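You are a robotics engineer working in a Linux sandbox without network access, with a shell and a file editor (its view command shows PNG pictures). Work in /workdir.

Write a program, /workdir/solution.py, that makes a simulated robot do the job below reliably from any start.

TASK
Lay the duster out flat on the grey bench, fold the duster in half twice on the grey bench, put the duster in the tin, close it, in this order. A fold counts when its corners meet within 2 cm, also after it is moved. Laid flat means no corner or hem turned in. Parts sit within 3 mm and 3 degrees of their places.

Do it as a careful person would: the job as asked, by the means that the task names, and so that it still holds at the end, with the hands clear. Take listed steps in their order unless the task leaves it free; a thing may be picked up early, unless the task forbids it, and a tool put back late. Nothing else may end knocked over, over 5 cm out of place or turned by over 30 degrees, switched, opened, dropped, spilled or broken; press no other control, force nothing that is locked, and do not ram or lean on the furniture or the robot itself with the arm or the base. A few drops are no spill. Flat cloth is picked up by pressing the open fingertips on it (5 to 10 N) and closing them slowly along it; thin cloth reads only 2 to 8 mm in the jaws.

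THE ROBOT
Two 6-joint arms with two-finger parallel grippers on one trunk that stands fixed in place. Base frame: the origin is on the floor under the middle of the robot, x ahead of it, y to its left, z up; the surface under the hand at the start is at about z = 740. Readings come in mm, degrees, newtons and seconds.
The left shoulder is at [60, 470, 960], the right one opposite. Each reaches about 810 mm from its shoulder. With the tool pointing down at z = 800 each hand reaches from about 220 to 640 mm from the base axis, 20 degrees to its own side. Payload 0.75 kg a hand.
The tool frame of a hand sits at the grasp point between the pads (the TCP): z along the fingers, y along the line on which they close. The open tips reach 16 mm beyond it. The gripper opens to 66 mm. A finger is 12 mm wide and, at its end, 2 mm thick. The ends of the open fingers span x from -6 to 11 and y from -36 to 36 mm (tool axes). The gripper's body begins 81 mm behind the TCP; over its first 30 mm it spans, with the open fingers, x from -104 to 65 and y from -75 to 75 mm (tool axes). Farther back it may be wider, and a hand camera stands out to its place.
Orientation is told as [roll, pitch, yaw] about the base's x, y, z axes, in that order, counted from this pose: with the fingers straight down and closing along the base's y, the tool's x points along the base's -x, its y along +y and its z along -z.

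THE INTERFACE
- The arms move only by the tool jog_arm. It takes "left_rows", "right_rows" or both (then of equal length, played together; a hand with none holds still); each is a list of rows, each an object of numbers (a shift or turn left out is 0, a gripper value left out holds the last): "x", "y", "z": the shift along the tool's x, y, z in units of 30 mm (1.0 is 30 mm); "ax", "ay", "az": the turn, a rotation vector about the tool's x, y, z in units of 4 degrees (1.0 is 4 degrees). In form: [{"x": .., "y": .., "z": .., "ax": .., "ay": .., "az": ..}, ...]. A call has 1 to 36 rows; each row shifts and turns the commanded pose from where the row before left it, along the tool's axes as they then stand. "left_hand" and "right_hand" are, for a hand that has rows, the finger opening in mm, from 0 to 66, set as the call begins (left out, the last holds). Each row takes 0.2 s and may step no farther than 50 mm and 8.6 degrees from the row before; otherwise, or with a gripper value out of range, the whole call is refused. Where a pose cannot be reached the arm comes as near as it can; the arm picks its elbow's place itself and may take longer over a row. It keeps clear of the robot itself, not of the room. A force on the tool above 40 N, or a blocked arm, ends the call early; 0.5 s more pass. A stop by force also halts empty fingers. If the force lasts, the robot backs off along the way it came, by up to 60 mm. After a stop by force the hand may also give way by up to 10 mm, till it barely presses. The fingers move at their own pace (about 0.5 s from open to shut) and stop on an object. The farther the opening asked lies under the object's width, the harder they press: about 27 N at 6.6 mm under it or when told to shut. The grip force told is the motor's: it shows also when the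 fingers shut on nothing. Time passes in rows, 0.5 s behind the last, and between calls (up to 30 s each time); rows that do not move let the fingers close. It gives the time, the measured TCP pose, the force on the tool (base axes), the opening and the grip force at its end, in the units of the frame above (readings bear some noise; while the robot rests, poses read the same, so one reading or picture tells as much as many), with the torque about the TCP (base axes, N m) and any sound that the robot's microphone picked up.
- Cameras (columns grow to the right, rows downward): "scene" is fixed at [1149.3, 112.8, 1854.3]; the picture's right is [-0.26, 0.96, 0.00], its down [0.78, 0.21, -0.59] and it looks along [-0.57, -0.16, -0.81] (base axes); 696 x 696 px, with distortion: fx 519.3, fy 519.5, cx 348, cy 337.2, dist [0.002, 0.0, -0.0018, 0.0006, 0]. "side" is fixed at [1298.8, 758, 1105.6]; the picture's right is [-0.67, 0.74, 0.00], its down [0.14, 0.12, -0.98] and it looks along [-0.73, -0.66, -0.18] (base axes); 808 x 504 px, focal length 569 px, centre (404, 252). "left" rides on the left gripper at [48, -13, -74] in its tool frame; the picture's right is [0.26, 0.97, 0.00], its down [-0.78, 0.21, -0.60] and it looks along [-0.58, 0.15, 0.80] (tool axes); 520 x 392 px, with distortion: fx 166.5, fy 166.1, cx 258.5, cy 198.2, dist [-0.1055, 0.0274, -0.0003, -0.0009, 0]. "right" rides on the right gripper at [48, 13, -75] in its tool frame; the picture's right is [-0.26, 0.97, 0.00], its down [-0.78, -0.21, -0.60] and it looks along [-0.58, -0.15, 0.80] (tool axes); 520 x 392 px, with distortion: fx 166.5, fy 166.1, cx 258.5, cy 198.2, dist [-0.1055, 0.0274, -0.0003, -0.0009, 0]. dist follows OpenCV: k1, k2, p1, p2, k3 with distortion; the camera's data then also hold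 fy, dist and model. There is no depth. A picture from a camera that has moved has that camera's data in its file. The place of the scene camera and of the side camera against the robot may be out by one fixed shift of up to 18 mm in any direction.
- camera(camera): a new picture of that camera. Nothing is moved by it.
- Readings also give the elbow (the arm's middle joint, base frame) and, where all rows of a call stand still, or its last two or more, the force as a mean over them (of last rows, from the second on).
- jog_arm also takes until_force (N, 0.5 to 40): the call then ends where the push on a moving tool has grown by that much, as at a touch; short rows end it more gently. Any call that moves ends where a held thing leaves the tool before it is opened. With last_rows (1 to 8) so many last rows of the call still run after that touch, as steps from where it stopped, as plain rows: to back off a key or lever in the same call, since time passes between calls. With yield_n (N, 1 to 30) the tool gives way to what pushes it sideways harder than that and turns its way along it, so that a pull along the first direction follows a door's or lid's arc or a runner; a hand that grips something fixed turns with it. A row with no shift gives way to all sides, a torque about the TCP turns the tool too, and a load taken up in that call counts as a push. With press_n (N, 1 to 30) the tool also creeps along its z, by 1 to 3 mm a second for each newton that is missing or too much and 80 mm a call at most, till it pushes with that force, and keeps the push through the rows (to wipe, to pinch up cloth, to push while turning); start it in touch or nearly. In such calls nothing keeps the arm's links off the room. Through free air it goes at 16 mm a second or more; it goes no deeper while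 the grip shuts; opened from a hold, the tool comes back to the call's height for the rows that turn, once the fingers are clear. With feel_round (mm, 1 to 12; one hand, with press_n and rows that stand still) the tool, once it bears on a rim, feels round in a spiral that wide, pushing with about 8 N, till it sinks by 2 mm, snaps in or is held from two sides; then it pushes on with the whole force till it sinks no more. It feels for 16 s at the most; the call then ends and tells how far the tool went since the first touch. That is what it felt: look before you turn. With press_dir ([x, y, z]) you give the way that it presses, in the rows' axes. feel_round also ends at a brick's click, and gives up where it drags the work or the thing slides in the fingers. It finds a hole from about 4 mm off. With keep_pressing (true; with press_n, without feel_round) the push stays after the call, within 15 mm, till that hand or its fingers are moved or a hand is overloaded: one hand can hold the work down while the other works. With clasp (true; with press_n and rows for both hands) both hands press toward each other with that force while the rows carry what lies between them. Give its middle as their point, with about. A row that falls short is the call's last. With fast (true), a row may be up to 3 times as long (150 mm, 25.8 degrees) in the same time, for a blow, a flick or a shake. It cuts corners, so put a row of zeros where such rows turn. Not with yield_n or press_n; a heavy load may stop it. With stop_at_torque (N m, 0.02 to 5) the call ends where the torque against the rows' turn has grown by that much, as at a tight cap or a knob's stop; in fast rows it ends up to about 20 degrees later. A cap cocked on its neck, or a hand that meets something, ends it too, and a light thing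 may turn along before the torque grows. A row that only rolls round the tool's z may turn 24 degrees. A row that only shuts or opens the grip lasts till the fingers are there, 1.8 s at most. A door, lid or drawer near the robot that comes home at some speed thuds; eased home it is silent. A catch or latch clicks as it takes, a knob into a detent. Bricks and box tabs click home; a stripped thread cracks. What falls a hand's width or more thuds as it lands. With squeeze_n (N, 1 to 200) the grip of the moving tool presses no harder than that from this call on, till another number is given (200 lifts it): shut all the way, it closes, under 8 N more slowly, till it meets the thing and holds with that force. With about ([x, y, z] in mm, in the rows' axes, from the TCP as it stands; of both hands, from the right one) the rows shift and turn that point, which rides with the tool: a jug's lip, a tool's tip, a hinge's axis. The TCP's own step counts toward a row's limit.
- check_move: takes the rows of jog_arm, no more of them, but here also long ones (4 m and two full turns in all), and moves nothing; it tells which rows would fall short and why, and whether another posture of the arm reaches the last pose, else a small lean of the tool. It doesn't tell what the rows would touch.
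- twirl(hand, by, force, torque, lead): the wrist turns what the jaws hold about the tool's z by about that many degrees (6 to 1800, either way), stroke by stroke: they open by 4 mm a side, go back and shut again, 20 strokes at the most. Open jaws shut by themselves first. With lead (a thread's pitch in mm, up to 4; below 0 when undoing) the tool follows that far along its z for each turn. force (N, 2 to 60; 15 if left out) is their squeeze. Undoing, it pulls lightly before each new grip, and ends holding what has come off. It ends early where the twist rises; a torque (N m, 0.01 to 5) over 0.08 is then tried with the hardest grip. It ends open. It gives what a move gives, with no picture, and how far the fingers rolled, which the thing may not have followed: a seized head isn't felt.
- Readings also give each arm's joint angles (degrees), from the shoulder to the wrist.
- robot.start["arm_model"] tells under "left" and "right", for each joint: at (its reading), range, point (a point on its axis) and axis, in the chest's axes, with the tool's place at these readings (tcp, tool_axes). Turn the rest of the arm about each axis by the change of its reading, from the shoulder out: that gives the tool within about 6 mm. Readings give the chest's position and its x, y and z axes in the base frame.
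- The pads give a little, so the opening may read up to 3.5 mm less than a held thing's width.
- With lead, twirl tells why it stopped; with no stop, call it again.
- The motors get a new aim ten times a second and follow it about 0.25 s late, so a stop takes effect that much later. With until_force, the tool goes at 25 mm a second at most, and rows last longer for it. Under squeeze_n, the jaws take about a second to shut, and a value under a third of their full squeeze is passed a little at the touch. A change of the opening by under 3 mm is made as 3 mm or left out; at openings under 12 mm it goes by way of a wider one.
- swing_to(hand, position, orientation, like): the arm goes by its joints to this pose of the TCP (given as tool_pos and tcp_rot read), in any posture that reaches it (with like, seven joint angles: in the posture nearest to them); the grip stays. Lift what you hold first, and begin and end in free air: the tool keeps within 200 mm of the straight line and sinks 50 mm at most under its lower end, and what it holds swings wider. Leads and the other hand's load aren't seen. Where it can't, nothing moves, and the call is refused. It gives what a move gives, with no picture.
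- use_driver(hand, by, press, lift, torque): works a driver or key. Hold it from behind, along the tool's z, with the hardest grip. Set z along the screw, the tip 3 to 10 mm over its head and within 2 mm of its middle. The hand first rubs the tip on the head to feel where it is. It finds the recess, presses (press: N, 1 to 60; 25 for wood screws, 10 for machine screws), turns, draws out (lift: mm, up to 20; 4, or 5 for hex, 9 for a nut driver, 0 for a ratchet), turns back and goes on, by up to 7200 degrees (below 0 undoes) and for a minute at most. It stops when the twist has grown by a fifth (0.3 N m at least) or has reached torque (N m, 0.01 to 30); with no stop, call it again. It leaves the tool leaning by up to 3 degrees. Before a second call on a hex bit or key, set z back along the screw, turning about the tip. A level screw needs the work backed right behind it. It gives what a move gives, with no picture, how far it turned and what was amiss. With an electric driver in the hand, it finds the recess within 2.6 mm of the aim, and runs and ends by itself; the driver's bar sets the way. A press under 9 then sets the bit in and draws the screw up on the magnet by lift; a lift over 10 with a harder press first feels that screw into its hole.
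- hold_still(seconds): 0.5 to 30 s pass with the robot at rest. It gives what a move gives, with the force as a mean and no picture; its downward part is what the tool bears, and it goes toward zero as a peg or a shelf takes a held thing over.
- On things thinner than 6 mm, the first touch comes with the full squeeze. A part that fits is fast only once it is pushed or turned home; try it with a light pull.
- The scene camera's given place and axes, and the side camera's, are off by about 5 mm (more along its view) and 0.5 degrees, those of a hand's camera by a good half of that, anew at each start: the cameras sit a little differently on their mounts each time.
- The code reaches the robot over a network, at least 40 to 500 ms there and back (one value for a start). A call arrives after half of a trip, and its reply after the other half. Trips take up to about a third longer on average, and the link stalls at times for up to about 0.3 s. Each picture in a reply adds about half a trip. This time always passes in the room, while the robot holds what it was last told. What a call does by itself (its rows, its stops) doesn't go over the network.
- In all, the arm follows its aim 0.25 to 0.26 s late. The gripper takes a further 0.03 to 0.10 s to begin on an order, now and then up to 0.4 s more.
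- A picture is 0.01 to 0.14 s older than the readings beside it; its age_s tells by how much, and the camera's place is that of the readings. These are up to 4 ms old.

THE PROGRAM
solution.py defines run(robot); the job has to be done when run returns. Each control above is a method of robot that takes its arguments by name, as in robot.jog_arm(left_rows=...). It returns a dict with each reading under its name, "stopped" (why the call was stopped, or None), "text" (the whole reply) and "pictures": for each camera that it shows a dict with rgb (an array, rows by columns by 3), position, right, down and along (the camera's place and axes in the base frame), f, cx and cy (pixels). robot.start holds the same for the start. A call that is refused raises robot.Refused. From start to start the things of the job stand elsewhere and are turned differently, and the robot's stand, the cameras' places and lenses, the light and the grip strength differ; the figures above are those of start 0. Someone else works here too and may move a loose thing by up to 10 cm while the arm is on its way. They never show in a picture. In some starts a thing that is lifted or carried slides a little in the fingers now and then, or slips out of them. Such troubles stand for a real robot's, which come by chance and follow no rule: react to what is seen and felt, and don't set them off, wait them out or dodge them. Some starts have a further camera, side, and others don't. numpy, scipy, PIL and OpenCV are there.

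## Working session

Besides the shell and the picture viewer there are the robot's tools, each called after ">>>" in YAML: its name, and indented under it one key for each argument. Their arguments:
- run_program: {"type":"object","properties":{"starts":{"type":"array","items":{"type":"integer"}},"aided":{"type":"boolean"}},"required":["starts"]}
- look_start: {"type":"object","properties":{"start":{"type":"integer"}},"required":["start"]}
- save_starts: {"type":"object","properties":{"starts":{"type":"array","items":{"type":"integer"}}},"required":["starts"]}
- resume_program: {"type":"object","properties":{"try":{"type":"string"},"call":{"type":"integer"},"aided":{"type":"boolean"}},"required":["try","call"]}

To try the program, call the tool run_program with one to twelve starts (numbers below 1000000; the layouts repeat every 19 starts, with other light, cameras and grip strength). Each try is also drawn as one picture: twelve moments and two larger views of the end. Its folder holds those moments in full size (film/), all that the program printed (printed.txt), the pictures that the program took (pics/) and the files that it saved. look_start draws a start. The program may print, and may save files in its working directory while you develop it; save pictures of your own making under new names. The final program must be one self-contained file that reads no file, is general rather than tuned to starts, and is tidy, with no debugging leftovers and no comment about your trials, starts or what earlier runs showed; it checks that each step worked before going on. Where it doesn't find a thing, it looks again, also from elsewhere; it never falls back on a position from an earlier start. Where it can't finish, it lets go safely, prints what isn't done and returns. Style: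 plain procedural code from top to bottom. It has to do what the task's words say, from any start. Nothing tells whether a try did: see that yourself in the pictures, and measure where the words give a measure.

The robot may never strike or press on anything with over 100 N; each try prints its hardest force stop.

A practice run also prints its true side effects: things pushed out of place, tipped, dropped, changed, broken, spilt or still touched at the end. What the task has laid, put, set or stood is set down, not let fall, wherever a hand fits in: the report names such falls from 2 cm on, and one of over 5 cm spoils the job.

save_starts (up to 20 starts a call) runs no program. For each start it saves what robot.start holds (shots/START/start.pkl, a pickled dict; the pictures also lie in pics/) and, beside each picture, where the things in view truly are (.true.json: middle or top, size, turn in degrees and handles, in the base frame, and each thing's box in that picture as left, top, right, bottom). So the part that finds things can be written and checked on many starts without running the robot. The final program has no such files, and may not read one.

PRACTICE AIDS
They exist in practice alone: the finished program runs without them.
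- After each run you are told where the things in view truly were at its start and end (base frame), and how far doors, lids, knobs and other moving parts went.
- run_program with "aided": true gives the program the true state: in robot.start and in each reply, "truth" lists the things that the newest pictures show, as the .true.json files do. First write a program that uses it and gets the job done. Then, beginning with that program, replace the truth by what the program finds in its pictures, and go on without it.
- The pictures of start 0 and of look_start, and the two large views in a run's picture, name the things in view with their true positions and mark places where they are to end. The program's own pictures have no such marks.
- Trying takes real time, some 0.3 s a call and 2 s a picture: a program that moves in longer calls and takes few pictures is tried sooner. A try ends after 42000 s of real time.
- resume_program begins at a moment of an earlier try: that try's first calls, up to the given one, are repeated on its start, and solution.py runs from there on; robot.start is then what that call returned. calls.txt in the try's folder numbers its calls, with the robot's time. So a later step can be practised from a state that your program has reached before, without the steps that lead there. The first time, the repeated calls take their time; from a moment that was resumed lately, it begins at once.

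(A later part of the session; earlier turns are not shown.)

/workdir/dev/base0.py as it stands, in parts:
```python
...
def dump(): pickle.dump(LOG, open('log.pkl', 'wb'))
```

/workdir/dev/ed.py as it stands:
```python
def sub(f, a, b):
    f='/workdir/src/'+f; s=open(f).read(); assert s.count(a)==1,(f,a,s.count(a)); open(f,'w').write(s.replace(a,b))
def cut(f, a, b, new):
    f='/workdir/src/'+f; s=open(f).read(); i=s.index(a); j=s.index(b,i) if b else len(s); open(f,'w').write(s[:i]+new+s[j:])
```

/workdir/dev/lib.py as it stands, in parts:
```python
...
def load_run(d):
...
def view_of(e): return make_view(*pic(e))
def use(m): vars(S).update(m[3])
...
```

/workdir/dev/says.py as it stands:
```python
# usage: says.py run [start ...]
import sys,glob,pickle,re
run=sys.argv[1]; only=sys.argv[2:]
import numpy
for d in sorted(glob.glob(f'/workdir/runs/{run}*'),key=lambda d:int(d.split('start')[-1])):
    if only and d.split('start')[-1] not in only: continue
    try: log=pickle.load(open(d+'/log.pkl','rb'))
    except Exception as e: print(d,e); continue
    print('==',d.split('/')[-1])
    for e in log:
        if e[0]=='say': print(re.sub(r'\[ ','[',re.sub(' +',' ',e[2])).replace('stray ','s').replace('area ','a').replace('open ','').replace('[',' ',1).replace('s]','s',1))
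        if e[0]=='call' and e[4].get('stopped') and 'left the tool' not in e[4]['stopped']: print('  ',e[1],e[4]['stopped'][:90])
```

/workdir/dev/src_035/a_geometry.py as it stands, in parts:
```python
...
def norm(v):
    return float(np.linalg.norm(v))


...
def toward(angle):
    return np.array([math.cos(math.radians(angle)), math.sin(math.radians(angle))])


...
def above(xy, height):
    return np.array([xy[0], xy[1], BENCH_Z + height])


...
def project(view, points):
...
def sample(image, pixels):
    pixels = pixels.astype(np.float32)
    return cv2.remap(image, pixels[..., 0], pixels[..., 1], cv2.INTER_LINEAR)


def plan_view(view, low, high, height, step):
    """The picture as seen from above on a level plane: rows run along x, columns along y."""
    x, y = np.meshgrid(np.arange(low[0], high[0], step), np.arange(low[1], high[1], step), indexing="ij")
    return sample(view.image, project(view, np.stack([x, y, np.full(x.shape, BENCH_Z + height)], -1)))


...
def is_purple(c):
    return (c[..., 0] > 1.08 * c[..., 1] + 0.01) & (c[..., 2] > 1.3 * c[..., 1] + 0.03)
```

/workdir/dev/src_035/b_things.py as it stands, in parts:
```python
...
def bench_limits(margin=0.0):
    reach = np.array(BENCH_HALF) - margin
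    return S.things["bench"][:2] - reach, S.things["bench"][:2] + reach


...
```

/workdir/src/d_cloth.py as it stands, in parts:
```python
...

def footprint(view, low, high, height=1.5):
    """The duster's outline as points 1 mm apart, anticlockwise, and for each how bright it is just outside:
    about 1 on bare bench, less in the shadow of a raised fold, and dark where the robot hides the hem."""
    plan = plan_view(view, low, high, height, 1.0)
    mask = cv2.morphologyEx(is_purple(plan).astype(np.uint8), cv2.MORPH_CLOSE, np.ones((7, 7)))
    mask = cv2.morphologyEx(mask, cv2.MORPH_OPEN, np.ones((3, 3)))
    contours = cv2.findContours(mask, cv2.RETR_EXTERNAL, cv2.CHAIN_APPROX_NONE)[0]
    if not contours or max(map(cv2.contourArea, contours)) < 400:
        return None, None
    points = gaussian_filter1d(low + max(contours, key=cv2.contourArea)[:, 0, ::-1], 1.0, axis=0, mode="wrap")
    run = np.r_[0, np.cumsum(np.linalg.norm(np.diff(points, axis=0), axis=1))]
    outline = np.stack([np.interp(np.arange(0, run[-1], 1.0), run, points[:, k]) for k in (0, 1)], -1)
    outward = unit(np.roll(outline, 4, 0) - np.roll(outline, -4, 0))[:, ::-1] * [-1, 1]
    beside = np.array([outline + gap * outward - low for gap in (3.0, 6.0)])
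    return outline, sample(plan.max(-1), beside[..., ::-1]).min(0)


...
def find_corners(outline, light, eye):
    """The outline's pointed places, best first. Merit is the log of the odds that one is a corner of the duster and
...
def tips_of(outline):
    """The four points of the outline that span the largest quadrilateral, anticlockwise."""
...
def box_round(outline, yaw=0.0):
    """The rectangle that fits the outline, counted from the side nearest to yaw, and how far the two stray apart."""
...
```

View /workdir/pics/m.png

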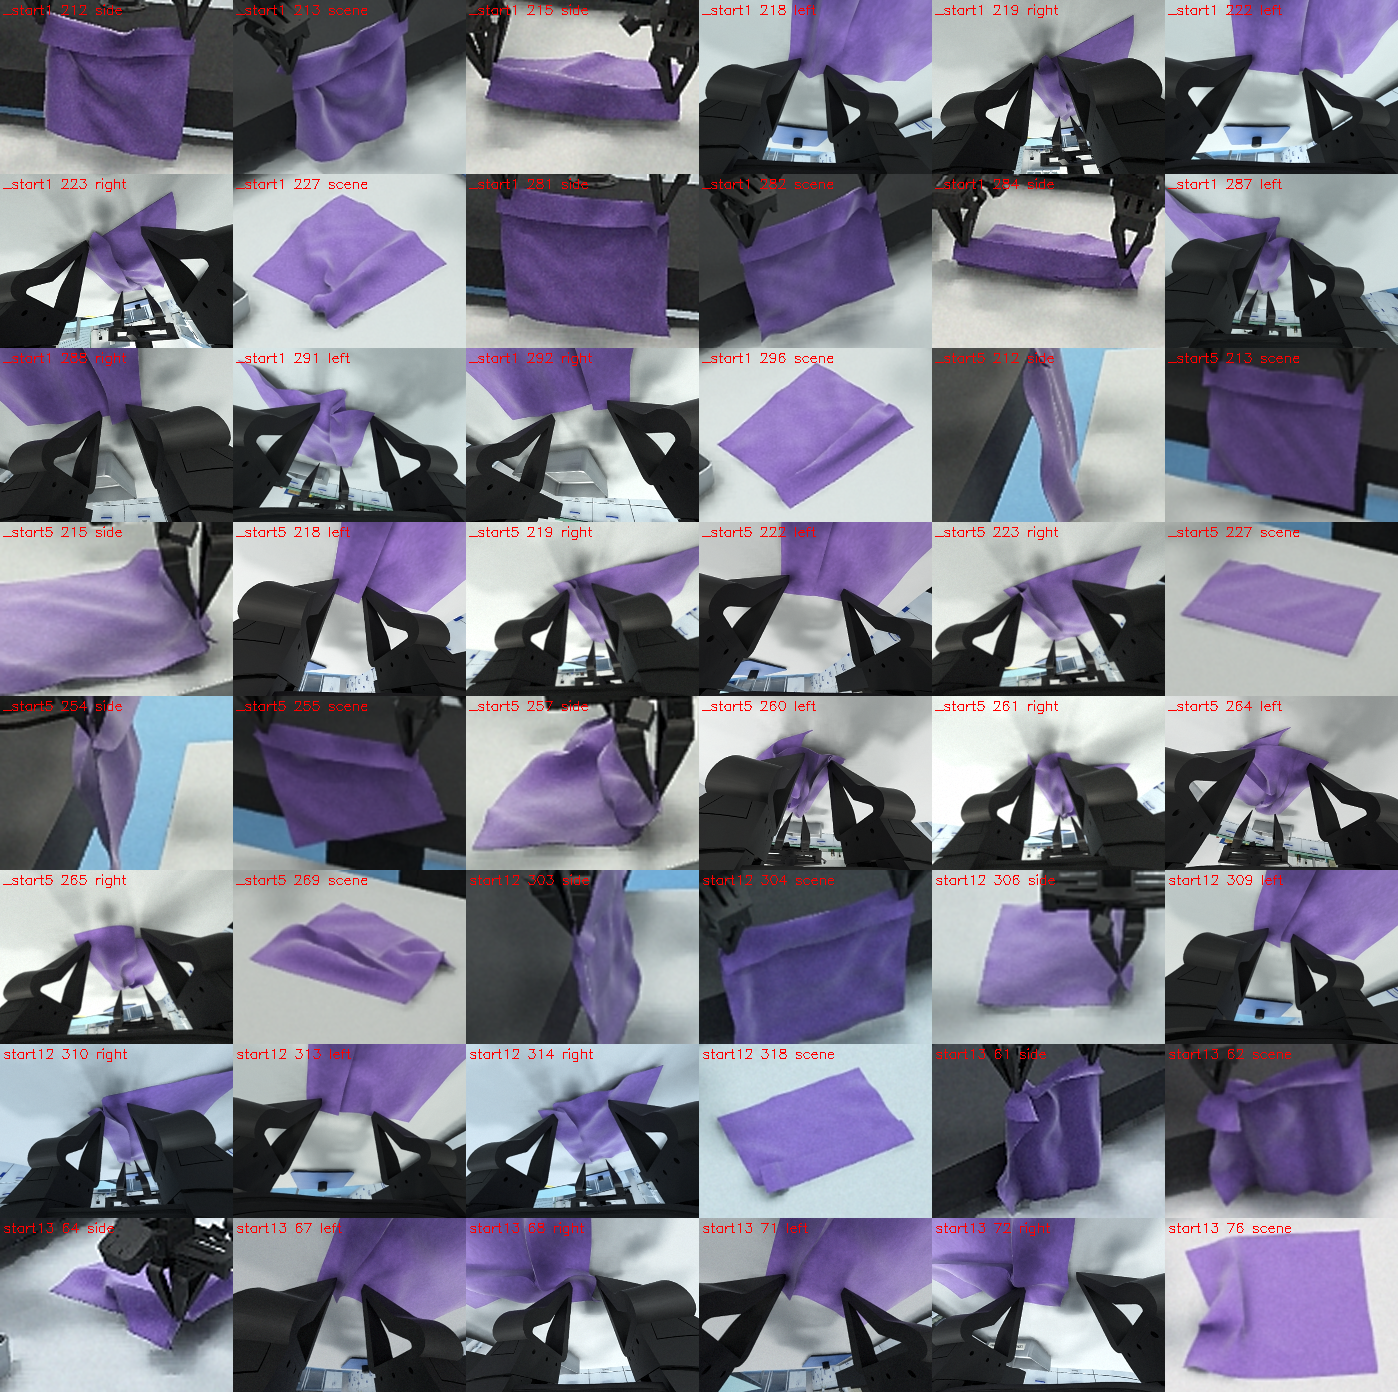

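```bash
cd /workdir && cat dev/flats.py; sed -n 196,226p src/a_geometry.py; cat > dev/cache.py <<'E'
# collects every SEE of the given runs: (run, call, state, view, truth)
exec(open('/workdir/dev/lib.py').read())
import os
def sees(*runs):
    out=[]
    for r in runs:
        for d in sorted(glob.glob(f'/workdir/runs/{r}*')):
            try: log=load_run(d.split('/')[-1])
            except Exception: continue
            last=None
            for e in log:
                if e[0]=='call' and e[2]=='camera' and e[3]['camera']=='scene': last=e
                if e[0]=='mark' and e[2]=='see' and last is not None and e[1]-last[1]<=1 and 'duster' in e[4]:
                    out.append((d.split('/')[-1],e[1],e,last))
    return out
def seen(item):
    use(item[2]); v=view_of(item[3]); return v
E
cat > /tmp/b.py <<'E'
exec(open('/workdir/dev/cache.py').read())
I=sees('03')
print(len(I))
for it in I:
    D=it[2][4]['duster']
    if D['lies_open']>=0.99:
        v=seen(it); o,l=footprint(v,*bench_limits(-30.0)); b,s=box_round(o)
        C=np.array(D['own_corners'])[:,:2]; ax=np.array([toward(b[2]),toward(b[2]+90)]); L=(C-C.mean(0))@ax.T
        tr=2*abs(L).mean(0)
        px=[1/norm(project(v,above(b[:2]+d,0))-project(v,above(b[:2],0))) for d in ax]
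        print(it[0],it[1],b[3:]-tr,'stray',round(s),'mm/px',np.array(px),'top',D['top_z']-740)
E
python3 /tmp/b.py
```

```text
exec(open('/workdir/dev/lib.py').read())
R=[]
for r in sys.argv[1:]:
  for d in sorted(glob.glob(f'/workdir/runs/{r}*')):
    log=load_run(d.split('/')[-1])
    for e in log:
        if e[0]=='mark' and e[2]=='see' and e[4] and (e[4]['duster']['lies_open']>=0.9 or e[4]['duster']['lies_open']<0.33 and e[1]>100):
            use(e); c=[x for x in log if x[0]=='call' and x[1]<=e[1] and x[4]['pictures']][-1]
            if 'scene' not in c[4]['pictures']: continue
            v=view_of(c); o=footprint(v,*bench_limits(-30.))[0]
            if o is None: continue
            box,stray=box_round(o); D=e[4]['duster']; C=np.array(D['own_corners']); sides=np.linalg.norm(C-np.roll(C,1,0),axis=1); a=cv2.contourArea(o.astype(np.float32))
            if D['lies_open']<0.33:
                m=np.linalg.norm(C[:,None]-C[None],axis=2).max()
                if m<60: print('packet',d[-11:],e[1],box[3:],np.array(cv2.minAreaRect(o.astype(np.float32))[1]),f'stray {stray:.0f} area {a/120**2:.2f} corners {m:.0f}')
            elif min(box[3:])>222: R.append((stray,f"{d[-11:]} {e[1]} {box[3:].round().astype(int)} s{stray:.0f} a{a/240**2:.2f} | {D['lies_open']} side {sides.min():.0f} z {C[:,2].max()-740:.0f} top {D['top_z']-740:.0f}"))
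for s,t in sorted(R):
    if s<19: print(t)

def make_view(name, picture):
    """A picture with its colours scaled so that the bench is white, and its camera."""
    rgb = picture["rgb"].astype(np.float32)
    soft = cv2.GaussianBlur(rgb, (0, 0), 2).reshape(-1, 3)[::5]
    low, high = soft.min(1), soft.max(1)
    grey = (low > 80) & (high < 1.35 * low) & (soft[:, 1] > 0.94 * soft[:, 0])
    white = np.median(soft[grey], 0) if grey.sum() > 200 else np.full(3, 180.0)
    view = SimpleNamespace(
        name=name, image=rgb / white.astype(np.float32), q=None,
        told=(np.array(picture["position"], float), camera_axes(picture).T),
        focal=np.array([picture["f"], picture.get("fy", picture["f"])], float),
        middle=np.array([picture["cx"], picture["cy"]], float),
        dist=np.array(picture.get("dist", np.zeros(5)), float))
    if name in HANDS:
        place, axes = S.arm[name].mount
        tool = view.told[1] @ axes.T
        view.q = inverse(S.arm[name], view.told[0] - tool @ place, tool)
    place_camera(view)
    return view


def place_camera(view, play=0.0):
    """Sets the view's true place and axes from the calibration."""
    if view.name in HANDS:
        arm = S.arm[view.name]
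        tcp, tool, rates = forward(arm, view.q + arm.offset + play)
        view.place = tcp + tool @ (arm.mount[0] + arm.mount_error[:3])
        view.axes = tool @ turn(arm.mount_error[3:]) @ arm.mount[1]
        view.tcp, view.tool = tcp, tool
        view.rates = np.vstack([rates[:3] + np.radians(np.cross(rates[3:].T, view.place - tcp)).T, rates[3:]])
568
030_start13 164 [-9.3 -8.1] stray 4 mm/px [2.7 2.4] top 4.0
032_start10 163 [-8.5 -6.8] stray 7 mm/px [2.1 3. ] top 8.0
032_start2 136 [-11.8  -8.7] stray 5 mm/px [4.  2.5] top 9.0
032_start2 146 [-9.1 -8.1] stray 5 mm/px [4.  2.5] top 5.0
032_start4 152 [-5.8 -5.7] stray 5 mm/px [2.6 2.1] top 7.0
032_start6 292 [-10.2  -4.7] stray 12 mm/px [2.2 2.8] top 9.0
032_start6 302 [-10.6  -5.4] stray 8 mm/px [2.2 2.8] top 7.0
032_start7 82 [-8.  -5.1] stray 3 mm/px [2.4 2.4] top 3.0
032_start7 297 [3.7 3.8] stray 14 mm/px [2.7 2.3] top 6.0
032_start7 307 [3.5 4.6] stray 14 mm/px [2.7 2.3] top 6.0
032_start8 160 [-8.9 -4.8] stray 6 mm/px [2.7 2.3] top 8.0
032_start8 237 [-13.7 -10.7] stray 5 mm/px [2.7 2.3] top 11.0
032_start8 247 [-11.9  -8. ] stray 4 mm/px [2.7 2.3] top 6.0
032_start8 262 [-10.8  -9.4] stray 3 mm/px [2.7 2.3] top 6.0
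033_start4 153 [-5.8 -5.8] stray 5 mm/px [2.6 2.1] top 7.0
034_start4 153 [-5.9 -5.6] stray 6 mm/px [2.6 2.1] top 7.0
035_start12 72 [-7.2 -0.2] stray 12 mm/px [2.4 2.3] top 13.0
035_start12 82 [-8.3 -2.2] stray 5 mm/px [2.5 2.2] top 10.0
035_start14 112 [-10.8  -1.6] stray 11 mm/px [3.  2.3] top 8.0
035_start14 122 [-8.4 -4.8] stray 4 mm/px [3.  2.3] top 6.0
035_start14 250 [-4.1 -3. ] stray 7 mm/px [3.2 2.3] top 9.0
035_start16 393 [ 8.5 12.9] stray 14 mm/px [2.7 3. ] top 15.0
035_start17 100 [-8.6 -4.9] stray 21 mm/px [3.1 3.1] top 19.0
035_start17 139 [-14.1  -8.2] stray 5 mm/px [2.9 3.1] top 4.0
035_start17 227 [-11.5  -2.1] stray 6 mm/px [2.9 3.1] top 8.0
035_start17 356 [-6.1 -3.8] stray 8 mm/px [2.9 3.1] top 15.0
035_start17 389 [-1.9 -2.4] stray 10 mm/px [2.9 3.1] top 15.0
035_start18 159 [-7.2 -6.1] stray 4 mm/px [2.5 2.5] top 4.0
035_start3 355 [-12.2  -4.1] stray 10 mm/px [3.4 2.5] top 11.0
035_start9 88 [-8.6 -6.7] stray 6 mm/px [2.6 2.6] top 6.0
035_start9 389 [-6.4 -1.8] stray 8 mm/px [2.6 2.7] top 15.0
035_start9 422 [10.9 -5.2] stray 5 mm/px [2.6 2.7] top 6.0
036_start16 115 [ 4.9 -3.8] stray 26 mm/px [2.7 2.9] top 23.0
036_start3 131 [-7.7 -0.9] stray 26 mm/px [3.5 2.5] top 23.0
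036_start6 166 [0.9 1.8] stray 18 mm/px [2.2 3. ] top 21.0
036_start7 73 [-6.  -2.2] stray 6 mm/px [2.4 2.5] top 10.0
036_start7 102 [-1.8 -1.7] stray 18 mm/px [2.5 2.4] top 21.0
036_start8 120 [-6.7 -3.6] stray 6 mm/px [2.9 2.4] top 11.0
037_start0 169 [-15.9  -2.6] stray 9 mm/px [3.1 2.6] top 20.0
037_start0 181 [-12.3  -5. ] stray 5 mm/px [3.1 2.6] top 8.0
037_start13 93 [-8.2 -5.6] stray 9 mm/px [2.8 2.2] top 9.0
037_start13 104 [-8.1 -8.1] stray 3 mm/px [2.8 2.2] top 5.0
037_start16 108 [-7.8 -8.9] stray 7 mm/px [2.7 2.9] top 5.0
037_start16 345 [-2.2 -5.9] stray 6 mm/px [2.8 2.9] top 7.0
037_start3 220 [-9.3 -8.4] stray 10 mm/px [3.5 2.5] top 10.0
037_start3 232 [-11.1  -8.8] stray 12 mm/px [3.5 2.5] top 10.0
037_start3 249 [-10.1  -8.1] stray 12 mm/px [3.5 2.5] top 11.0
037_start5 164 [-17.5  -8.1] stray 9 mm/px [4.  2.8] top 5.0
037_start5 188 [-17.2  -8.9] stray 11 mm/px [4.  2.8] top 7.0
037_start6 256 [-7.4 -5.2] stray 7 mm/px [2.2 2.8] top 6.0
037_start6 307 [-7.9 -4.9] stray 9 mm/px [2.2 2.9] top 7.0
037_start6 324 [-10.1  -8. ] stray 5 mm/px [2.2 2.9] top 6.0
037_start8 155 [-8.2 -7.6] stray 3 mm/px [2.8 2.3] top 6.0
037_start9 350 [-5.4 -0.5] stray 9 mm/px [2.7 2.7] top 8.0
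037_start9 367 [-9.9 -5.5] stray 4 mm/px [2.7 2.7] top 9.0
```

```bash
cd /workdir && cat > /tmp/b.py <<'E'
exec(open('/workdir/dev/cache.py').read())
I=sees('037','035','032')
for it in I:
    D=it[2][4]['duster']
    if D['lies_open']>=1.0 and D['top_z']<748:
        v=seen(it); o,l=footprint(v,*bench_limits(-30.0)); b,s=box_round(o)
        C=np.array(D['own_corners'])[:,:2]; ax=np.array([toward(b[2]),toward(b[2]+90)]); L=(C-C.mean(0))@ax.T
        tr=2*abs(L).mean(0); res=[]
        for k in (0,1):
            t=np.arange(-160,160,0.5); u=np.arange(-100,100,2.)
            pts=b[:2]+t[:,None,None]*ax[k]+u[None,:,None]*ax[1-k]
            prof=sample(v.image,project(v,np.concatenate([pts,np.full(pts.shape[:2]+(1,),741.5)],-1))).mean(1)
            def width(f):
                inner=np.median(f[abs(t)<100]); w=0
                for sg in (1,-1):
                    outer=np.median(f[(sg*t>138)&(sg*t<155)]); w+=((f[(sg*t>100)&(sg*t<140)]-outer)/(inner-outer)>0.5).sum()*0.5+100
                return w-tr[k]
            res+=[width(prof[:,1]),width(prof[:,1]**2.2),width(prof[:,2]-prof[:,1])]
        print(it[0],it[1],b[3:]-tr,np.array(res).reshape(2,3).T.tolist().__repr__() if 0 else np.array(res).reshape(2,3).T.ravel(),np.median(sample(v.image,project(v,above(b[:2],0)[None,None]+np.zeros((1,1,3)))),axis=(0,1))*100)
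E
python3 /tmp/b.py
```

```text
037_start13 104 [-8.1 -8.1] [-3.  -4.5 -2.  -4.  -4.  -5. ] [81.6 62.3 98. ]
037_start16 108 [-7.8 -8.9] [-2.1 -3.  -0.6 -2.  -2.6 -4. ] [ 88.6  72.  105.1]
037_start16 345 [-2.2 -5.9] [ 4.   1.4  5.   1.4  3.5 -0.6] [ 88.1  70.5 103.6]
037_start5 164 [-17.5  -8.1] [-8.  -1.5 -6.5 -1.  -9.  -2.5] [ 86.  69. 105.]
037_start5 188 [-17.2  -8.9] [-7.  -2.5 -6.5 -2.  -8.  -3.5] [ 83.8  66.4 103.4]
037_start6 256 [-7.4 -5.2] [-3.6 -0.5 -3.1 -0.  -4.1 -1.5] [80.9 66.4 99.9]
037_start6 307 [-7.9 -4.9] [-3.9 -0.  -3.4  1.  -4.4 -1. ] [81.7 66.8 99.7]
037_start6 324 [-10.1  -8. ] [-6.  -2.9 -5.5 -1.9 -6.5 -3.9] [78.9 63.  98.6]
037_start8 155 [-8.2 -7.6] [-5. -5. -4. -4. -5. -5.] [77.6 58.5 95.6]
035_start14 122 [-8.4 -4.8] [-4.6 -1.1 -3.6 -0.6 -5.1 -2.1] [76.7 61.  95.1]
035_start17 139 [-14.1  -8.2] [-9.  -2.  -8.  -1.  -9.5 -3. ] [ 86.9  70.1 104.7]
035_start18 159 [-7.2 -6.1] [-4.5 -2.5 -3.5 -1.5 -4.5 -3.5] [72.5 56.1 93.6]
035_start9 88 [-8.6 -6.7] [-4.6 -3.5 -4.1 -2.5 -5.6 -4.5] [75.9 61.7 95.9]
032_start2 146 [-9.1 -8.1] [-2.5 -4.2 -1.  -3.7 -4.  -4.7] [ 88.   69.4 108.3]
032_start6 302 [-10.6  -5.4] [-6.5 -0.1 -6.5  0.4 -7.  -2.6] [81.8 66.8 99.3]
032_start7 82 [-8.  -5.1] [-5.9 -2.5 -4.9 -2.5 -6.4 -4. ] [71.3 54.5 92.8]
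032_start8 247 [-11.9  -8. ] [-8.1 -5.3 -7.1 -3.8 -8.6 -5.3] [77.4 58.8 96.6]
032_start8 262 [-10.8  -9.4] [-7.5 -6.3 -6.5 -5.8 -8.  -6.8] [75.4 56.3 95. ]
```

```bash
cd /workdir && python3 dev/sees.py 9 037_start3 037_start9 037_start15:0:300 && python3 dev/says.py 037 4 | grep -v "calib\|lid" | cut -c1-90 | sed -n 1,32p; ls dev
```

```text
== 037_start4
 37 43s SEE [117 263] s48 a0.36 | 0.35 [99 113 120 155 201 250] top 51
 37 43s pair 180.0 r c2/11 l c3/9
 65 79s taut 172.5
 68 82s lay 230.0 450.9 [6 16 181 183]
 82 98s SEE [177 191] s24 a0.57 | 0.64 [117 205 208 225 264 269] top 41
 82 98s pair 0.0 l c0/11 r c1/4
 94 119s taut 106.2
 97 122s lay 525.0 318.2 [1 4 160 165]
 111 139s SEE [208 173] s12 a0.62 | 0.63 [107 138 196 239 242 254] top 34
 111 139s pair 180.0 r c1/5 l c2/13
 130 162s pinch [2.2, 0.0]
 147 186s taut 174.5
 150 188s lay 230.0 450.9 [23 61 169 187]
 164 203s SEE [203 209] s30 a0.68 | 0.71 [155 186 221 238 272 284] top 37
 164 203s pair 180.0 r c1/12 l c2/43
 182 229s taut 155.9
 185 232s lay 230.0 450.9 [43 95 155 178]
 199 248s SEE [101 243] s30 a0.39 | 0.41 [90 91 149 168 204 215] top 45
 199 248s pair 0.0 l c3/65 r c0/14
 226 282s taut 201.3
 229 285s lay 525.0 318.2 [123 141 170 175]
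 243 301s SEE [98 230] s32 a0.34 | 0.35 [55 101 162 180 199 205] top 60
 243 301s pair 180.0 r c1/8 l c2/26
 254 319s pinch [0.0, 2.2]
 261 328s pinch [0.0]
 265 336s SEE [128 195] s56 a0.35 | 0.39 [103 104 150 201 215 218] top 33
 265 336s pair 180.0 r c1/7 l c3/34
 276 352s pinch [3.1, 0.0]
 284 363s pinch [0.0]
 288 371s SEE [121 194] s44 a0.35 | 0.37 [82 107 153 201 211 223] top 37
 288 371s pair 0.0 l c3/32 r c0/28
base0.py
base1.py
blobs.py
brief.sh
build.sh
cache.py
cal.pkl
cal0.py
cal1.py
cal2.pkl
cal2.py
cal2full.pkl
chain.py
chain2.py
close.py
cls.py
data.pkl
data.py
e1.py
e10.py
e2.py
e3.py
e4.py
e5.py
e6.py
e7.py
e8.py
e9.py
ed.py
flats.py
full.py
geo0.py
hangs.py
hooks.py
lays.py
lib.py
mont.py
names.py
pick.py
resume.py
says.py
sees.py
src_032
src_035
src_old
strip.py
t1.py
t10.py
t11.py
t12.py
t13.py
t14.py
t15.py
t16.py
t17.py
t18.py
t19.py
t2.py
t20.py
t21.py
t22.py
t23.py
t24.py
t3.py
t4.py
t5.py
t6.py
t7.py
t8.py
t9.py
v.py
```

View /workdir/pics/m.png

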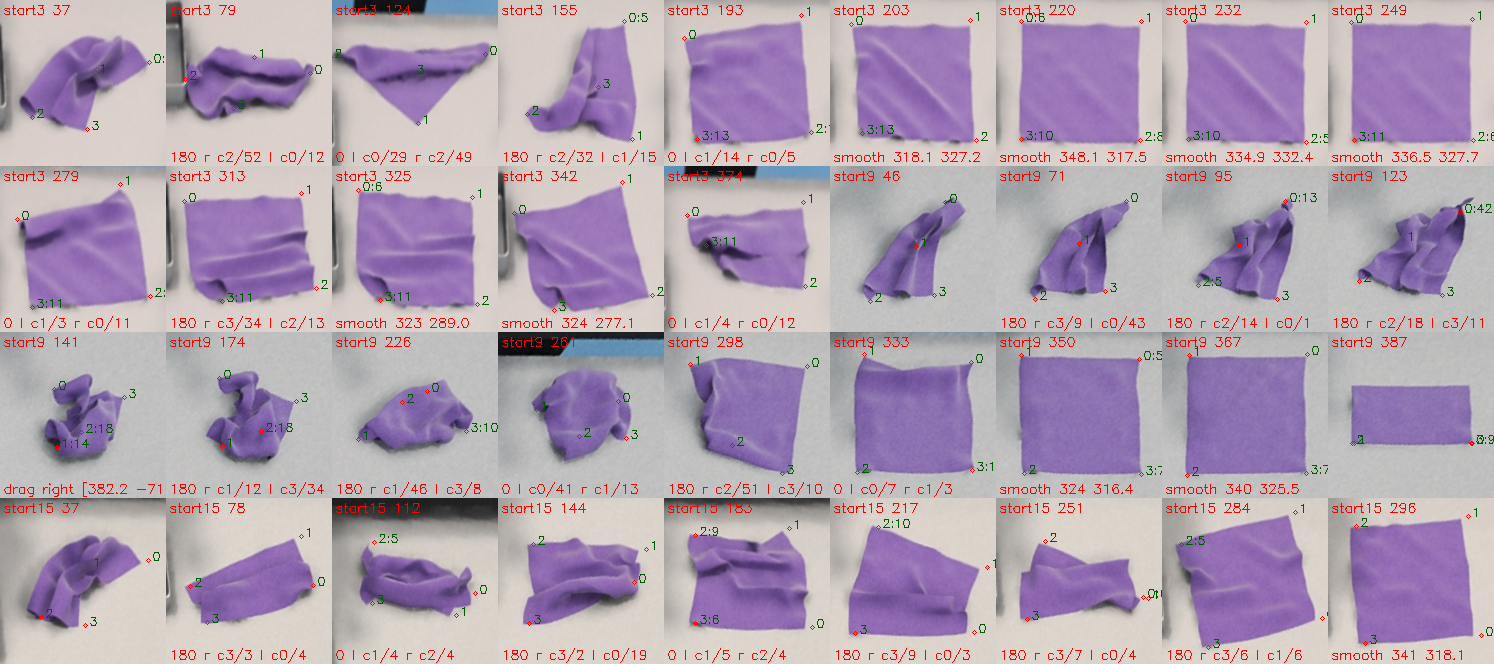

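```bash
cd /workdir && cp -r src dev/src_037 && python3 - <<'E'
exec(open('/workdir/dev/ed.py').read())
sub('d_cloth.py','''def footprint(view, low, high, height=1.5):
    """The duster's outline as points 1 mm apart, anticlockwise, and for each how bright it is just outside:
    about 1 on bare bench, less in the shadow of a raised fold, and dark where the robot hides the hem."""
    plan = plan_view(view, low, high, height, 1.0)
    mask = cv2.morphologyEx(is_purple(plan).astype(np.uint8), cv2.MORPH_CLOSE, np.ones((7, 7)))
''','''def cloth_mask(plan, dimmest):
    """Where the plan shows the duster, out to the middle of its blurred edge, at no less than a share of its usual brightness."""
    sure = is_purple(plan)
    if not sure.any():
        return sure
    tint = plan[..., 0] + plan[..., 2] - 2 * plan[..., 1]
    edge = (cv2.dilate(sure.astype(np.uint8), np.ones((11, 11))) > 0) & (plan[..., 0] > plan[..., 1])
    return (sure | edge & (tint > 0.42 * np.median(tint[sure]))) & (plan[..., 2] > dimmest * np.median(plan[sure, 2]))


def footprint(view, low, high, height=1.5, dimmest=0.0):
    """The duster's outline as points 1 mm apart, anticlockwise, and for each how bright it is just outside:
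    about 1 on bare bench, less in the shadow of a raised fold, and dark where the robot hides the hem."""
    plan = plan_view(view, low, high, height, 1.0)
    mask = cv2.morphologyEx(cloth_mask(plan, dimmest).astype(np.uint8), cv2.MORPH_CLOSE, np.ones((7, 7)))
''')
E
cat > /tmp/b.py <<'E'
exec(open('/workdir/dev/cache.py').read())
I=sees('03')
R=[]
for it in I:
    D=it[2][4]['duster']
    v=seen(it); o,l=footprint(v,*bench_limits(-30.0))
    if o is None: continue
    R.append(dict(run=it[0],n=it[1],o=o,l=l,eye=v.place,D=D,S=it[2][3]))
pickle.dump(R,open('/tmp/R.pkl','wb'))
E
python3 /tmp/b.py; cat > /tmp/c.py <<'E'
exec(open('/workdir/dev/lib.py').read())
R=pickle.load(open('/tmp/R.pkl','rb')); T=[]
for r in R:
    D=r['D']; o=r['o']
    if D['lies_open']<0.85: continue
    box,stray=box_round(o); C=np.array(D['own_corners']); sides=np.linalg.norm(C-np.roll(C,1,0),axis=1)
    axes = np.array([toward(box[2]), toward(box[2] + 90)]); local = (o - box[:2]) @ axes.T
    blunt = np.linalg.norm(local[:, None] - box[3:] / 2 * np.array([(1, 1), (1, -1), (-1, 1), (-1, -1)]), axis=2).min(0).max()
    dg=min(norm(C[0]-C[2]),norm(C[1]-C[3]))
    if min(box[3:])>226 and stray<17: T.append((stray,f"{r['run'][1:3]}_{r['run'][9:]} {r['n']} {box[3:].round().astype(int)} s{stray:.0f} b{blunt:.0f} a{cv2.contourArea(o.astype(np.float32))/245**2:.2f} | {D['lies_open']} side {sides.min():.0f} dg {dg:.0f} z {C[:,2].max()-740:.0f} top {D['top_z']-740:.0f}"))
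for s,t in sorted(T): print(t)
E
python3 /tmp/c.py
```

```text
32_8 262 [239 241] s3 b3 a0.96 | 1.0 side 245 dg 345 z 6 top 6
30_13 164 [244 243] s3 b3 a0.99 | 1.0 side 246 dg 349 z 3 top 4
37_8 155 [242 243] s3 b3 a0.98 | 1.0 side 244 dg 348 z 1 top 6
37_13 104 [244 242] s4 b4 a0.98 | 1.0 side 245 dg 345 z 1 top 5
37_0 181 [237 244] s4 b4 a0.97 | 1.0 side 244 dg 347 z 3 top 8
35_18 159 [243 244] s4 b4 a0.99 | 1.0 side 245 dg 346 z 1 top 4
35_14 122 [242 243] s4 b4 a0.98 | 1.0 side 242 dg 345 z 1 top 6
32_8 247 [237 241] s5 b4 a0.95 | 1.0 side 243 dg 341 z 6 top 6
32_8 237 [235 238] s5 b4 a0.93 | 0.99 side 241 dg 341 z 5 top 11
37_6 324 [240 243] s5 b3 a0.97 | 1.0 side 246 dg 346 z 2 top 6
32_7 82 [242 243] s5 b5 a0.98 | 1.0 side 246 dg 348 z 1 top 3
37_9 367 [238 241] s5 b5 a0.96 | 1.0 side 242 dg 340 z 7 top 9
35_17 139 [239 243] s5 b5 a0.96 | 1.0 side 244 dg 347 z 3 top 4
32_6 302 [239 242] s5 b2 a0.97 | 1.0 side 242 dg 345 z 5 top 7
32_2 136 [238 240] s5 b4 a0.96 | 1.0 side 242 dg 341 z 1 top 9
32_2 146 [243 243] s5 b4 a0.99 | 1.0 side 246 dg 346 z 1 top 5
32_4 152 [240 241] s6 b6 a0.96 | 0.99 side 239 dg 343 z 1 top 7
37_6 256 [242 245] s6 b6 a0.99 | 1.0 side 244 dg 345 z 2 top 6
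33_4 153 [240 241] s6 b6 a0.96 | 0.99 side 239 dg 343 z 1 top 7
35_12 82 [240 243] s6 b6 a0.97 | 1.0 side 239 dg 344 z 1 top 10
34_4 153 [240 241] s6 b6 a0.96 | 0.99 side 239 dg 343 z 1 top 7
37_15 296 [239 236] s6 b6 a0.94 | 0.97 side 230 dg 336 z 4 top 12
37_6 96 [236 238] s6 b1 a0.94 | 0.96 side 241 dg 341 z 3 top 9
37_16 345 [247 243] s7 b7 a1.00 | 1.0 side 241 dg 342 z 1 top 7
37_13 93 [242 243] s7 b5 a0.97 | 1.0 side 241 dg 345 z 1 top 9
32_8 160 [239 241] s7 b7 a0.96 | 1.0 side 241 dg 340 z 5 top 8
36_7 73 [239 242] s7 b7 a0.96 | 1.0 side 241 dg 335 z 1 top 10
35_9 88 [238 240] s7 b7 a0.95 | 1.0 side 240 dg 341 z 3 top 6
36_8 120 [238 241] s7 b7 a0.96 | 1.0 side 237 dg 337 z 1 top 11
35_17 227 [239 245] s7 b7 a0.97 | 1.0 side 240 dg 337 z 8 top 8
37_6 307 [239 245] s7 b6 a0.98 | 1.0 side 241 dg 342 z 2 top 7
37_16 108 [245 242] s8 b8 a0.98 | 1.0 side 241 dg 342 z 1 top 5
32_10 163 [241 244] s8 b8 a0.98 | 1.0 side 241 dg 345 z 8 top 8
32_6 292 [238 241] s8 b3 a0.95 | 1.0 side 239 dg 340 z 5 top 9
37_0 169 [236 242] s8 b5 a0.95 | 0.99 side 239 dg 343 z 3 top 20
37_9 350 [238 244] s8 b8 a0.96 | 1.0 side 236 dg 333 z 7 top 8
37_5 164 [237 243] s8 b7 a0.96 | 1.0 side 243 dg 344 z 5 top 5
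35_14 250 [238 242] s8 b8 a0.95 | 1.0 side 237 dg 336 z 1 top 9
35_3 335 [236 241] s8 b8 a0.95 | 0.97 side 224 dg 336 z 7 top 20
37_5 176 [232 237] s8 b7 a0.92 | 0.96 side 240 dg 335 z 2 top 11
35_3 345 [238 238] s9 b9 a0.95 | 0.98 side 231 dg 330 z 3 top 15
37_15 284 [229 235] s9 b7 a0.89 | 0.94 side 217 dg 326 z 5 top 19
35_9 389 [238 241] s10 b10 a0.95 | 1.0 side 236 dg 332 z 15 top 15
35_3 355 [237 241] s10 b5 a0.96 | 1.0 side 238 dg 340 z 7 top 11
36_16 84 [243 241] s10 b10 a0.98 | 0.98 side 236 dg 335 z 11 top 11
35_17 356 [239 243] s10 b10 a0.97 | 1.0 side 233 dg 336 z 15 top 15
37_0 157 [233 243] s10 b4 a0.94 | 0.98 side 236 dg 344 z 7 top 20
32_7 67 [234 239] s10 b5 a0.94 | 0.97 side 238 dg 335 z 1 top 13
35_17 417 [236 242] s10 b10 a0.95 | 0.98 side 234 dg 335 z 15 top 15
37_3 220 [241 242] s11 b11 a0.97 | 1.0 side 242 dg 345 z 10 top 10
37_5 188 [238 242] s11 b6 a0.96 | 1.0 side 243 dg 345 z 5 top 7
35_9 299 [229 240] s11 b11 a0.92 | 0.97 side 222 dg 334 z 4 top 19
35_0 169 [237 236] s11 b11 a0.93 | 0.95 side 219 dg 320 z 7 top 12
35_17 389 [241 243] s11 b11 a0.96 | 1.0 side 234 dg 334 z 15 top 15
32_0 235 [232 241] s11 b11 a0.93 | 0.97 side 205 dg 315 z 4 top 20
35_9 309 [229 239] s11 b11 a0.92 | 0.96 side 216 dg 333 z 5 top 19
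35_14 112 [239 243] s12 b12 a0.97 | 1.0 side 236 dg 338 z 1 top 8
32_2 126 [232 239] s12 b11 a0.93 | 0.96 side 232 dg 331 z 1 top 11
37_3 249 [242 243] s12 b12 a0.98 | 1.0 side 242 dg 346 z 11 top 11
37_3 232 [240 241] s12 b12 a0.96 | 1.0 side 241 dg 340 z 10 top 10
32_10 117 [230 243] s12 b12 a0.93 | 0.96 side 207 dg 316 z 1 top 20
35_17 129 [227 235] s12 b12 a0.88 | 0.95 side 218 dg 328 z 3 top 17
35_9 73 [234 233] s13 b13 a0.90 | 0.95 side 218 dg 322 z 2 top 19
34_4 196 [227 239] s13 b13 a0.89 | 0.95 side 209 dg 330 z 1 top 20
32_0 216 [231 242] s14 b14 a0.93 | 0.97 side 202 dg 315 z 4 top 20
35_12 72 [239 239] s14 b14 a0.95 | 0.99 side 230 dg 328 z 1 top 13
35_0 196 [235 241] s14 b14 a0.93 | 0.97 side 214 dg 315 z 10 top 19
32_7 307 [236 239] s14 b14 a0.94 | 0.99 side 216 dg 319 z 1 top 6
32_0 198 [227 239] s14 b14 a0.89 | 0.94 side 196 dg 310 z 2 top 20
35_9 289 [236 241] s14 b14 a0.94 | 0.98 side 224 dg 332 z 5 top 19
35_16 393 [244 242] s14 b14 a0.98 | 0.99 side 211 dg 291 z 6 top 15
32_7 297 [237 239] s15 b15 a0.95 | 0.99 side 217 dg 319 z 1 top 6
32_7 348 [239 239] s15 b15 a0.95 | 0.98 side 217 dg 321 z 2 top 6
36_7 125 [228 234] s17 b17 a0.88 | 0.94 side 233 dg 320 z 12 top 12
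35_17 100 [235 241] s17 b17 a0.93 | 0.99 side 229 dg 325 z 7 top 19
37_3 193 [233 239] s17 b17 a0.91 | 0.97 side 210 dg 324 z 13 top 17
```

```bash
cd /workdir && cat dev/cls.py | head -60; cat dev/data.py | head -30; cat > /tmp/c.py <<'E'
exec(open('/workdir/dev/lib.py').read())
from scipy.optimize import linear_sum_assignment
R=pickle.load(open('/tmp/R.pkl','rb')); T=[]
for r in R:
    D=r['D']; o=r['o']; a=cv2.contourArea(o.astype(np.float32))/245**2
    if a<0.5 or a>0.9: continue
    C=np.array(D['own_corners']); tips=tips_of(o); d=np.linalg.norm(C[:,None,:2]-tips[None],axis=2); i,j=linear_sum_assignment(d)
    cs=find_corners(o,r['l'],r['eye']); m=[max([c.merit for c in cs if norm(c.place-t)<15],default=-9) for t in tips]
    qa=cv2.contourArea(tips.astype(np.float32))/245**2
    T.append((a,qa,np.sort(d[i,j])[-1],np.sort(m),r['run'],r['n']))
for lo,hi in ((.5,.55),(.55,.6),(.6,.65),(.65,.7),(.7,.75),(.75,.8),(.8,.85),(.85,.9)):
    g=[t for t in T if lo<=t[0]<hi]
    print(lo,len(g),'four',sum(t[2]<30 for t in g),'| 37:',[(int(t[2]),round(t[3][0]),round(t[3][1])) for t in g if t[4][:3] in('037',)])
E
python3 /tmp/c.py
```

```text
exec(open('/workdir/dev/lib.py').read())
from scipy.optimize import minimize
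from scipy.stats import rankdata
D=pickle.load(open('/workdir/dev/data.pkl','rb'))
def auc(s,Y): r=rankdata(s); return (r[Y].mean()-(Y.sum()+1)/2)/(~Y).sum()
def fit(X,Y):
    sc=X.std(0); sc[sc==0]=1; A=X/sc
    return minimize(lambda w:np.logaddexp(0,-(A@w)*(2*Y-1)).sum()+0.3*(w[:-1]**2).sum(),np.zeros(A.shape[1])).x/sc
X=[];Y=[];vis=found=0
for d in D:
    o=d['outline']; d['cs']=cs=find_corners(o,d['seen'],d['cam']); C=d['C'][:,:2]+d['off']
    for c in cs:
        dd=np.linalg.norm(C-c.place,axis=1); c.dist=dd.min(); c.k=dd.argmin()
        if d['open']<0.93 and not 11<c.dist<17: X.append(c.cues); Y.append(c.dist<=11)
    for p in C:
        if np.linalg.norm(o-p,axis=1).min()<6 and d['open']<0.84: vis+=1; found+=any(norm(c.place-p)<12 for c in cs)
X=np.array(X);Y=np.array(Y); w=fit(X,Y); print(X.shape,Y.mean(),vis,found,'auc',round(auc(X@w,Y),3),np.round(w,3).tolist())
print(np.percentile(X[Y,4],[5,25,50,75]).round(2).tolist(),np.percentile(X[~Y,4],[5,25,50,75]).round(2).tolist())
X=[];Y=[];G=[]
for n,d in enumerate(D):
    if d['open']>0.84: continue
    o=d['outline']
    for c in d['cs']: c.merit=np.dot(c.cues,w)
    cs=sorted(d['cs'],key=lambda c:-c.merit)[:6]
    for a in cs:
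        for b in cs:
            apart,hem=norm(b.place-a.place),(b.index-a.index)%len(o)
            if 60<apart and hem<len(o)/2:
                lp=-np.logaddexp(0,-a.merit)-np.logaddexp(0,-b.merit)
                X.append([lp,max(0,hem-250),max(0,apart-245),apart,apart/hem,1]); Y.append(a.dist<20 and b.dist<20 and (a.k-b.k)%2==1); G.append(n)
X=np.array(X);Y=np.array(Y);G=np.array(G); w2=fit(X,Y); s=X@w2; print(X.shape,Y.mean(),'auc',round(auc(s,Y),3),np.round(w2,3).tolist())
print('pictures',len(set(G)),'with a good pair',sum(Y[G==g].any() for g in set(G)),'best is good',sum(Y[G==g][s[G==g].argmax()] for g in set(G)), 'by lp',sum(Y[G==g][X[G==g,0].argmax()] for g in set(G)))
exec(open('/workdir/dev/lib.py').read())
import os
D=[]
for d in sorted(glob.glob('/workdir/runs/*')):
    run=d.split('/')[-1]
    if not os.path.exists(d+'/log.pkl'): continue
    try: log=load_run(run)
    except Exception as ex: print(run,ex); continue
    last=None
    for e in log:
        if e[0]=='mark' and e[2]=='see' and e[4] and 'duster' in e[4] and 'things' in e[3]:
            use(e); cs=[x for x in log if x[0]=='call' and x[1]<=e[1] and 'scene' in x[4]['pictures']]
            if not cs or cs[-1][1]!=e[1] and cs[-1][1]<e[1]-1: continue
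            C=np.array(e[4]['duster']['own_corners'])
            if last is not None and abs(C-last).max()<3: continue
            last=C
            try: v=view_of(cs[-1])
            except Exception: continue
            mid=C[:,:2].mean(0); lo=np.round(mid-230); plan=plan_view(v,lo,lo+460,1.5,1.0)
            outline,seen=footprint(v,*bench_limits(-30.))
            if outline is None: continue
            off=np.mean([S.things[n][:2]-np.array(e[4][k]['centre'][:2]) for n,k in (('tin','tin'),)],0)
            D.append(dict(run=run,call=e[1],C=C,open=e[4]['duster']['lies_open'],lo=lo,plan=plan.astype(np.float16),outline=outline,seen=seen,off=off,cam=v.place))
pickle.dump(D,open('/workdir/dev/data.pkl','wb'))
import collections
print(len(D),collections.Counter(d['run'][:3] for d in D))
for r in sorted({d['run'] for d in D if d['run'][:3]=='032'}): print(r,[d['off'] for d in D if d['run']==r][0])
0.5 28 four 2 | 37: [(131, 1, 1), (44, 0, 0), (25, -2, 0), (100, -9, 0), (125, 0, 0), (129, 0, 0), (26, -9, -9), (125, -1, 1), (125, -1, 1)]
0.55 15 four 3 | 37: [(15, 0, 1), (119, -3, 1), (85, -2, 0), (19, -1, 0)]
0.6 12 four 3 | 37: [(13, 0, 1), (66, -3, -1), (113, -2, 0), (15, -1, 0)]
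0.65 27 four 10 | 37: [(44, 1, 1), (15, -1, 1), (13, -2, 0), (7, 0, 0), (17, 0, 0), (18, -9, 0), (10, 0, 1), (48, -9, 0), (31, -9, -1), (52, -1, 1)]
0.7 34 four 15 | 37: [(5, 2, 2), (5, 0, 1), (47, -9, -4), (12, -1, 0), (6, 1, 2), (51, 0, 2), (73, -2, 2)]
0.75 41 four 26 | 37: [(16, 0, 1), (4, 1, 1), (21, -9, -1), (11, 0, 1)]
0.8 46 four 35 | 37: [(10, 0, 1), (12, 1, 1), (6, 1, 1), (35, -9, 1), (27, -9, 1), (11, 0, 2), (12, -3, 2), (16, 1, 1)]
0.85 68 four 59 | 37: [(12, 1, 2), (5, 1, 2), (6, 1, 1), (9, 0, 1), (5, 1, 1), (39, -9, 0), (14, 1, 1), (12, 1, 2), (18, 2, 2), (11, 1, 1)]
```

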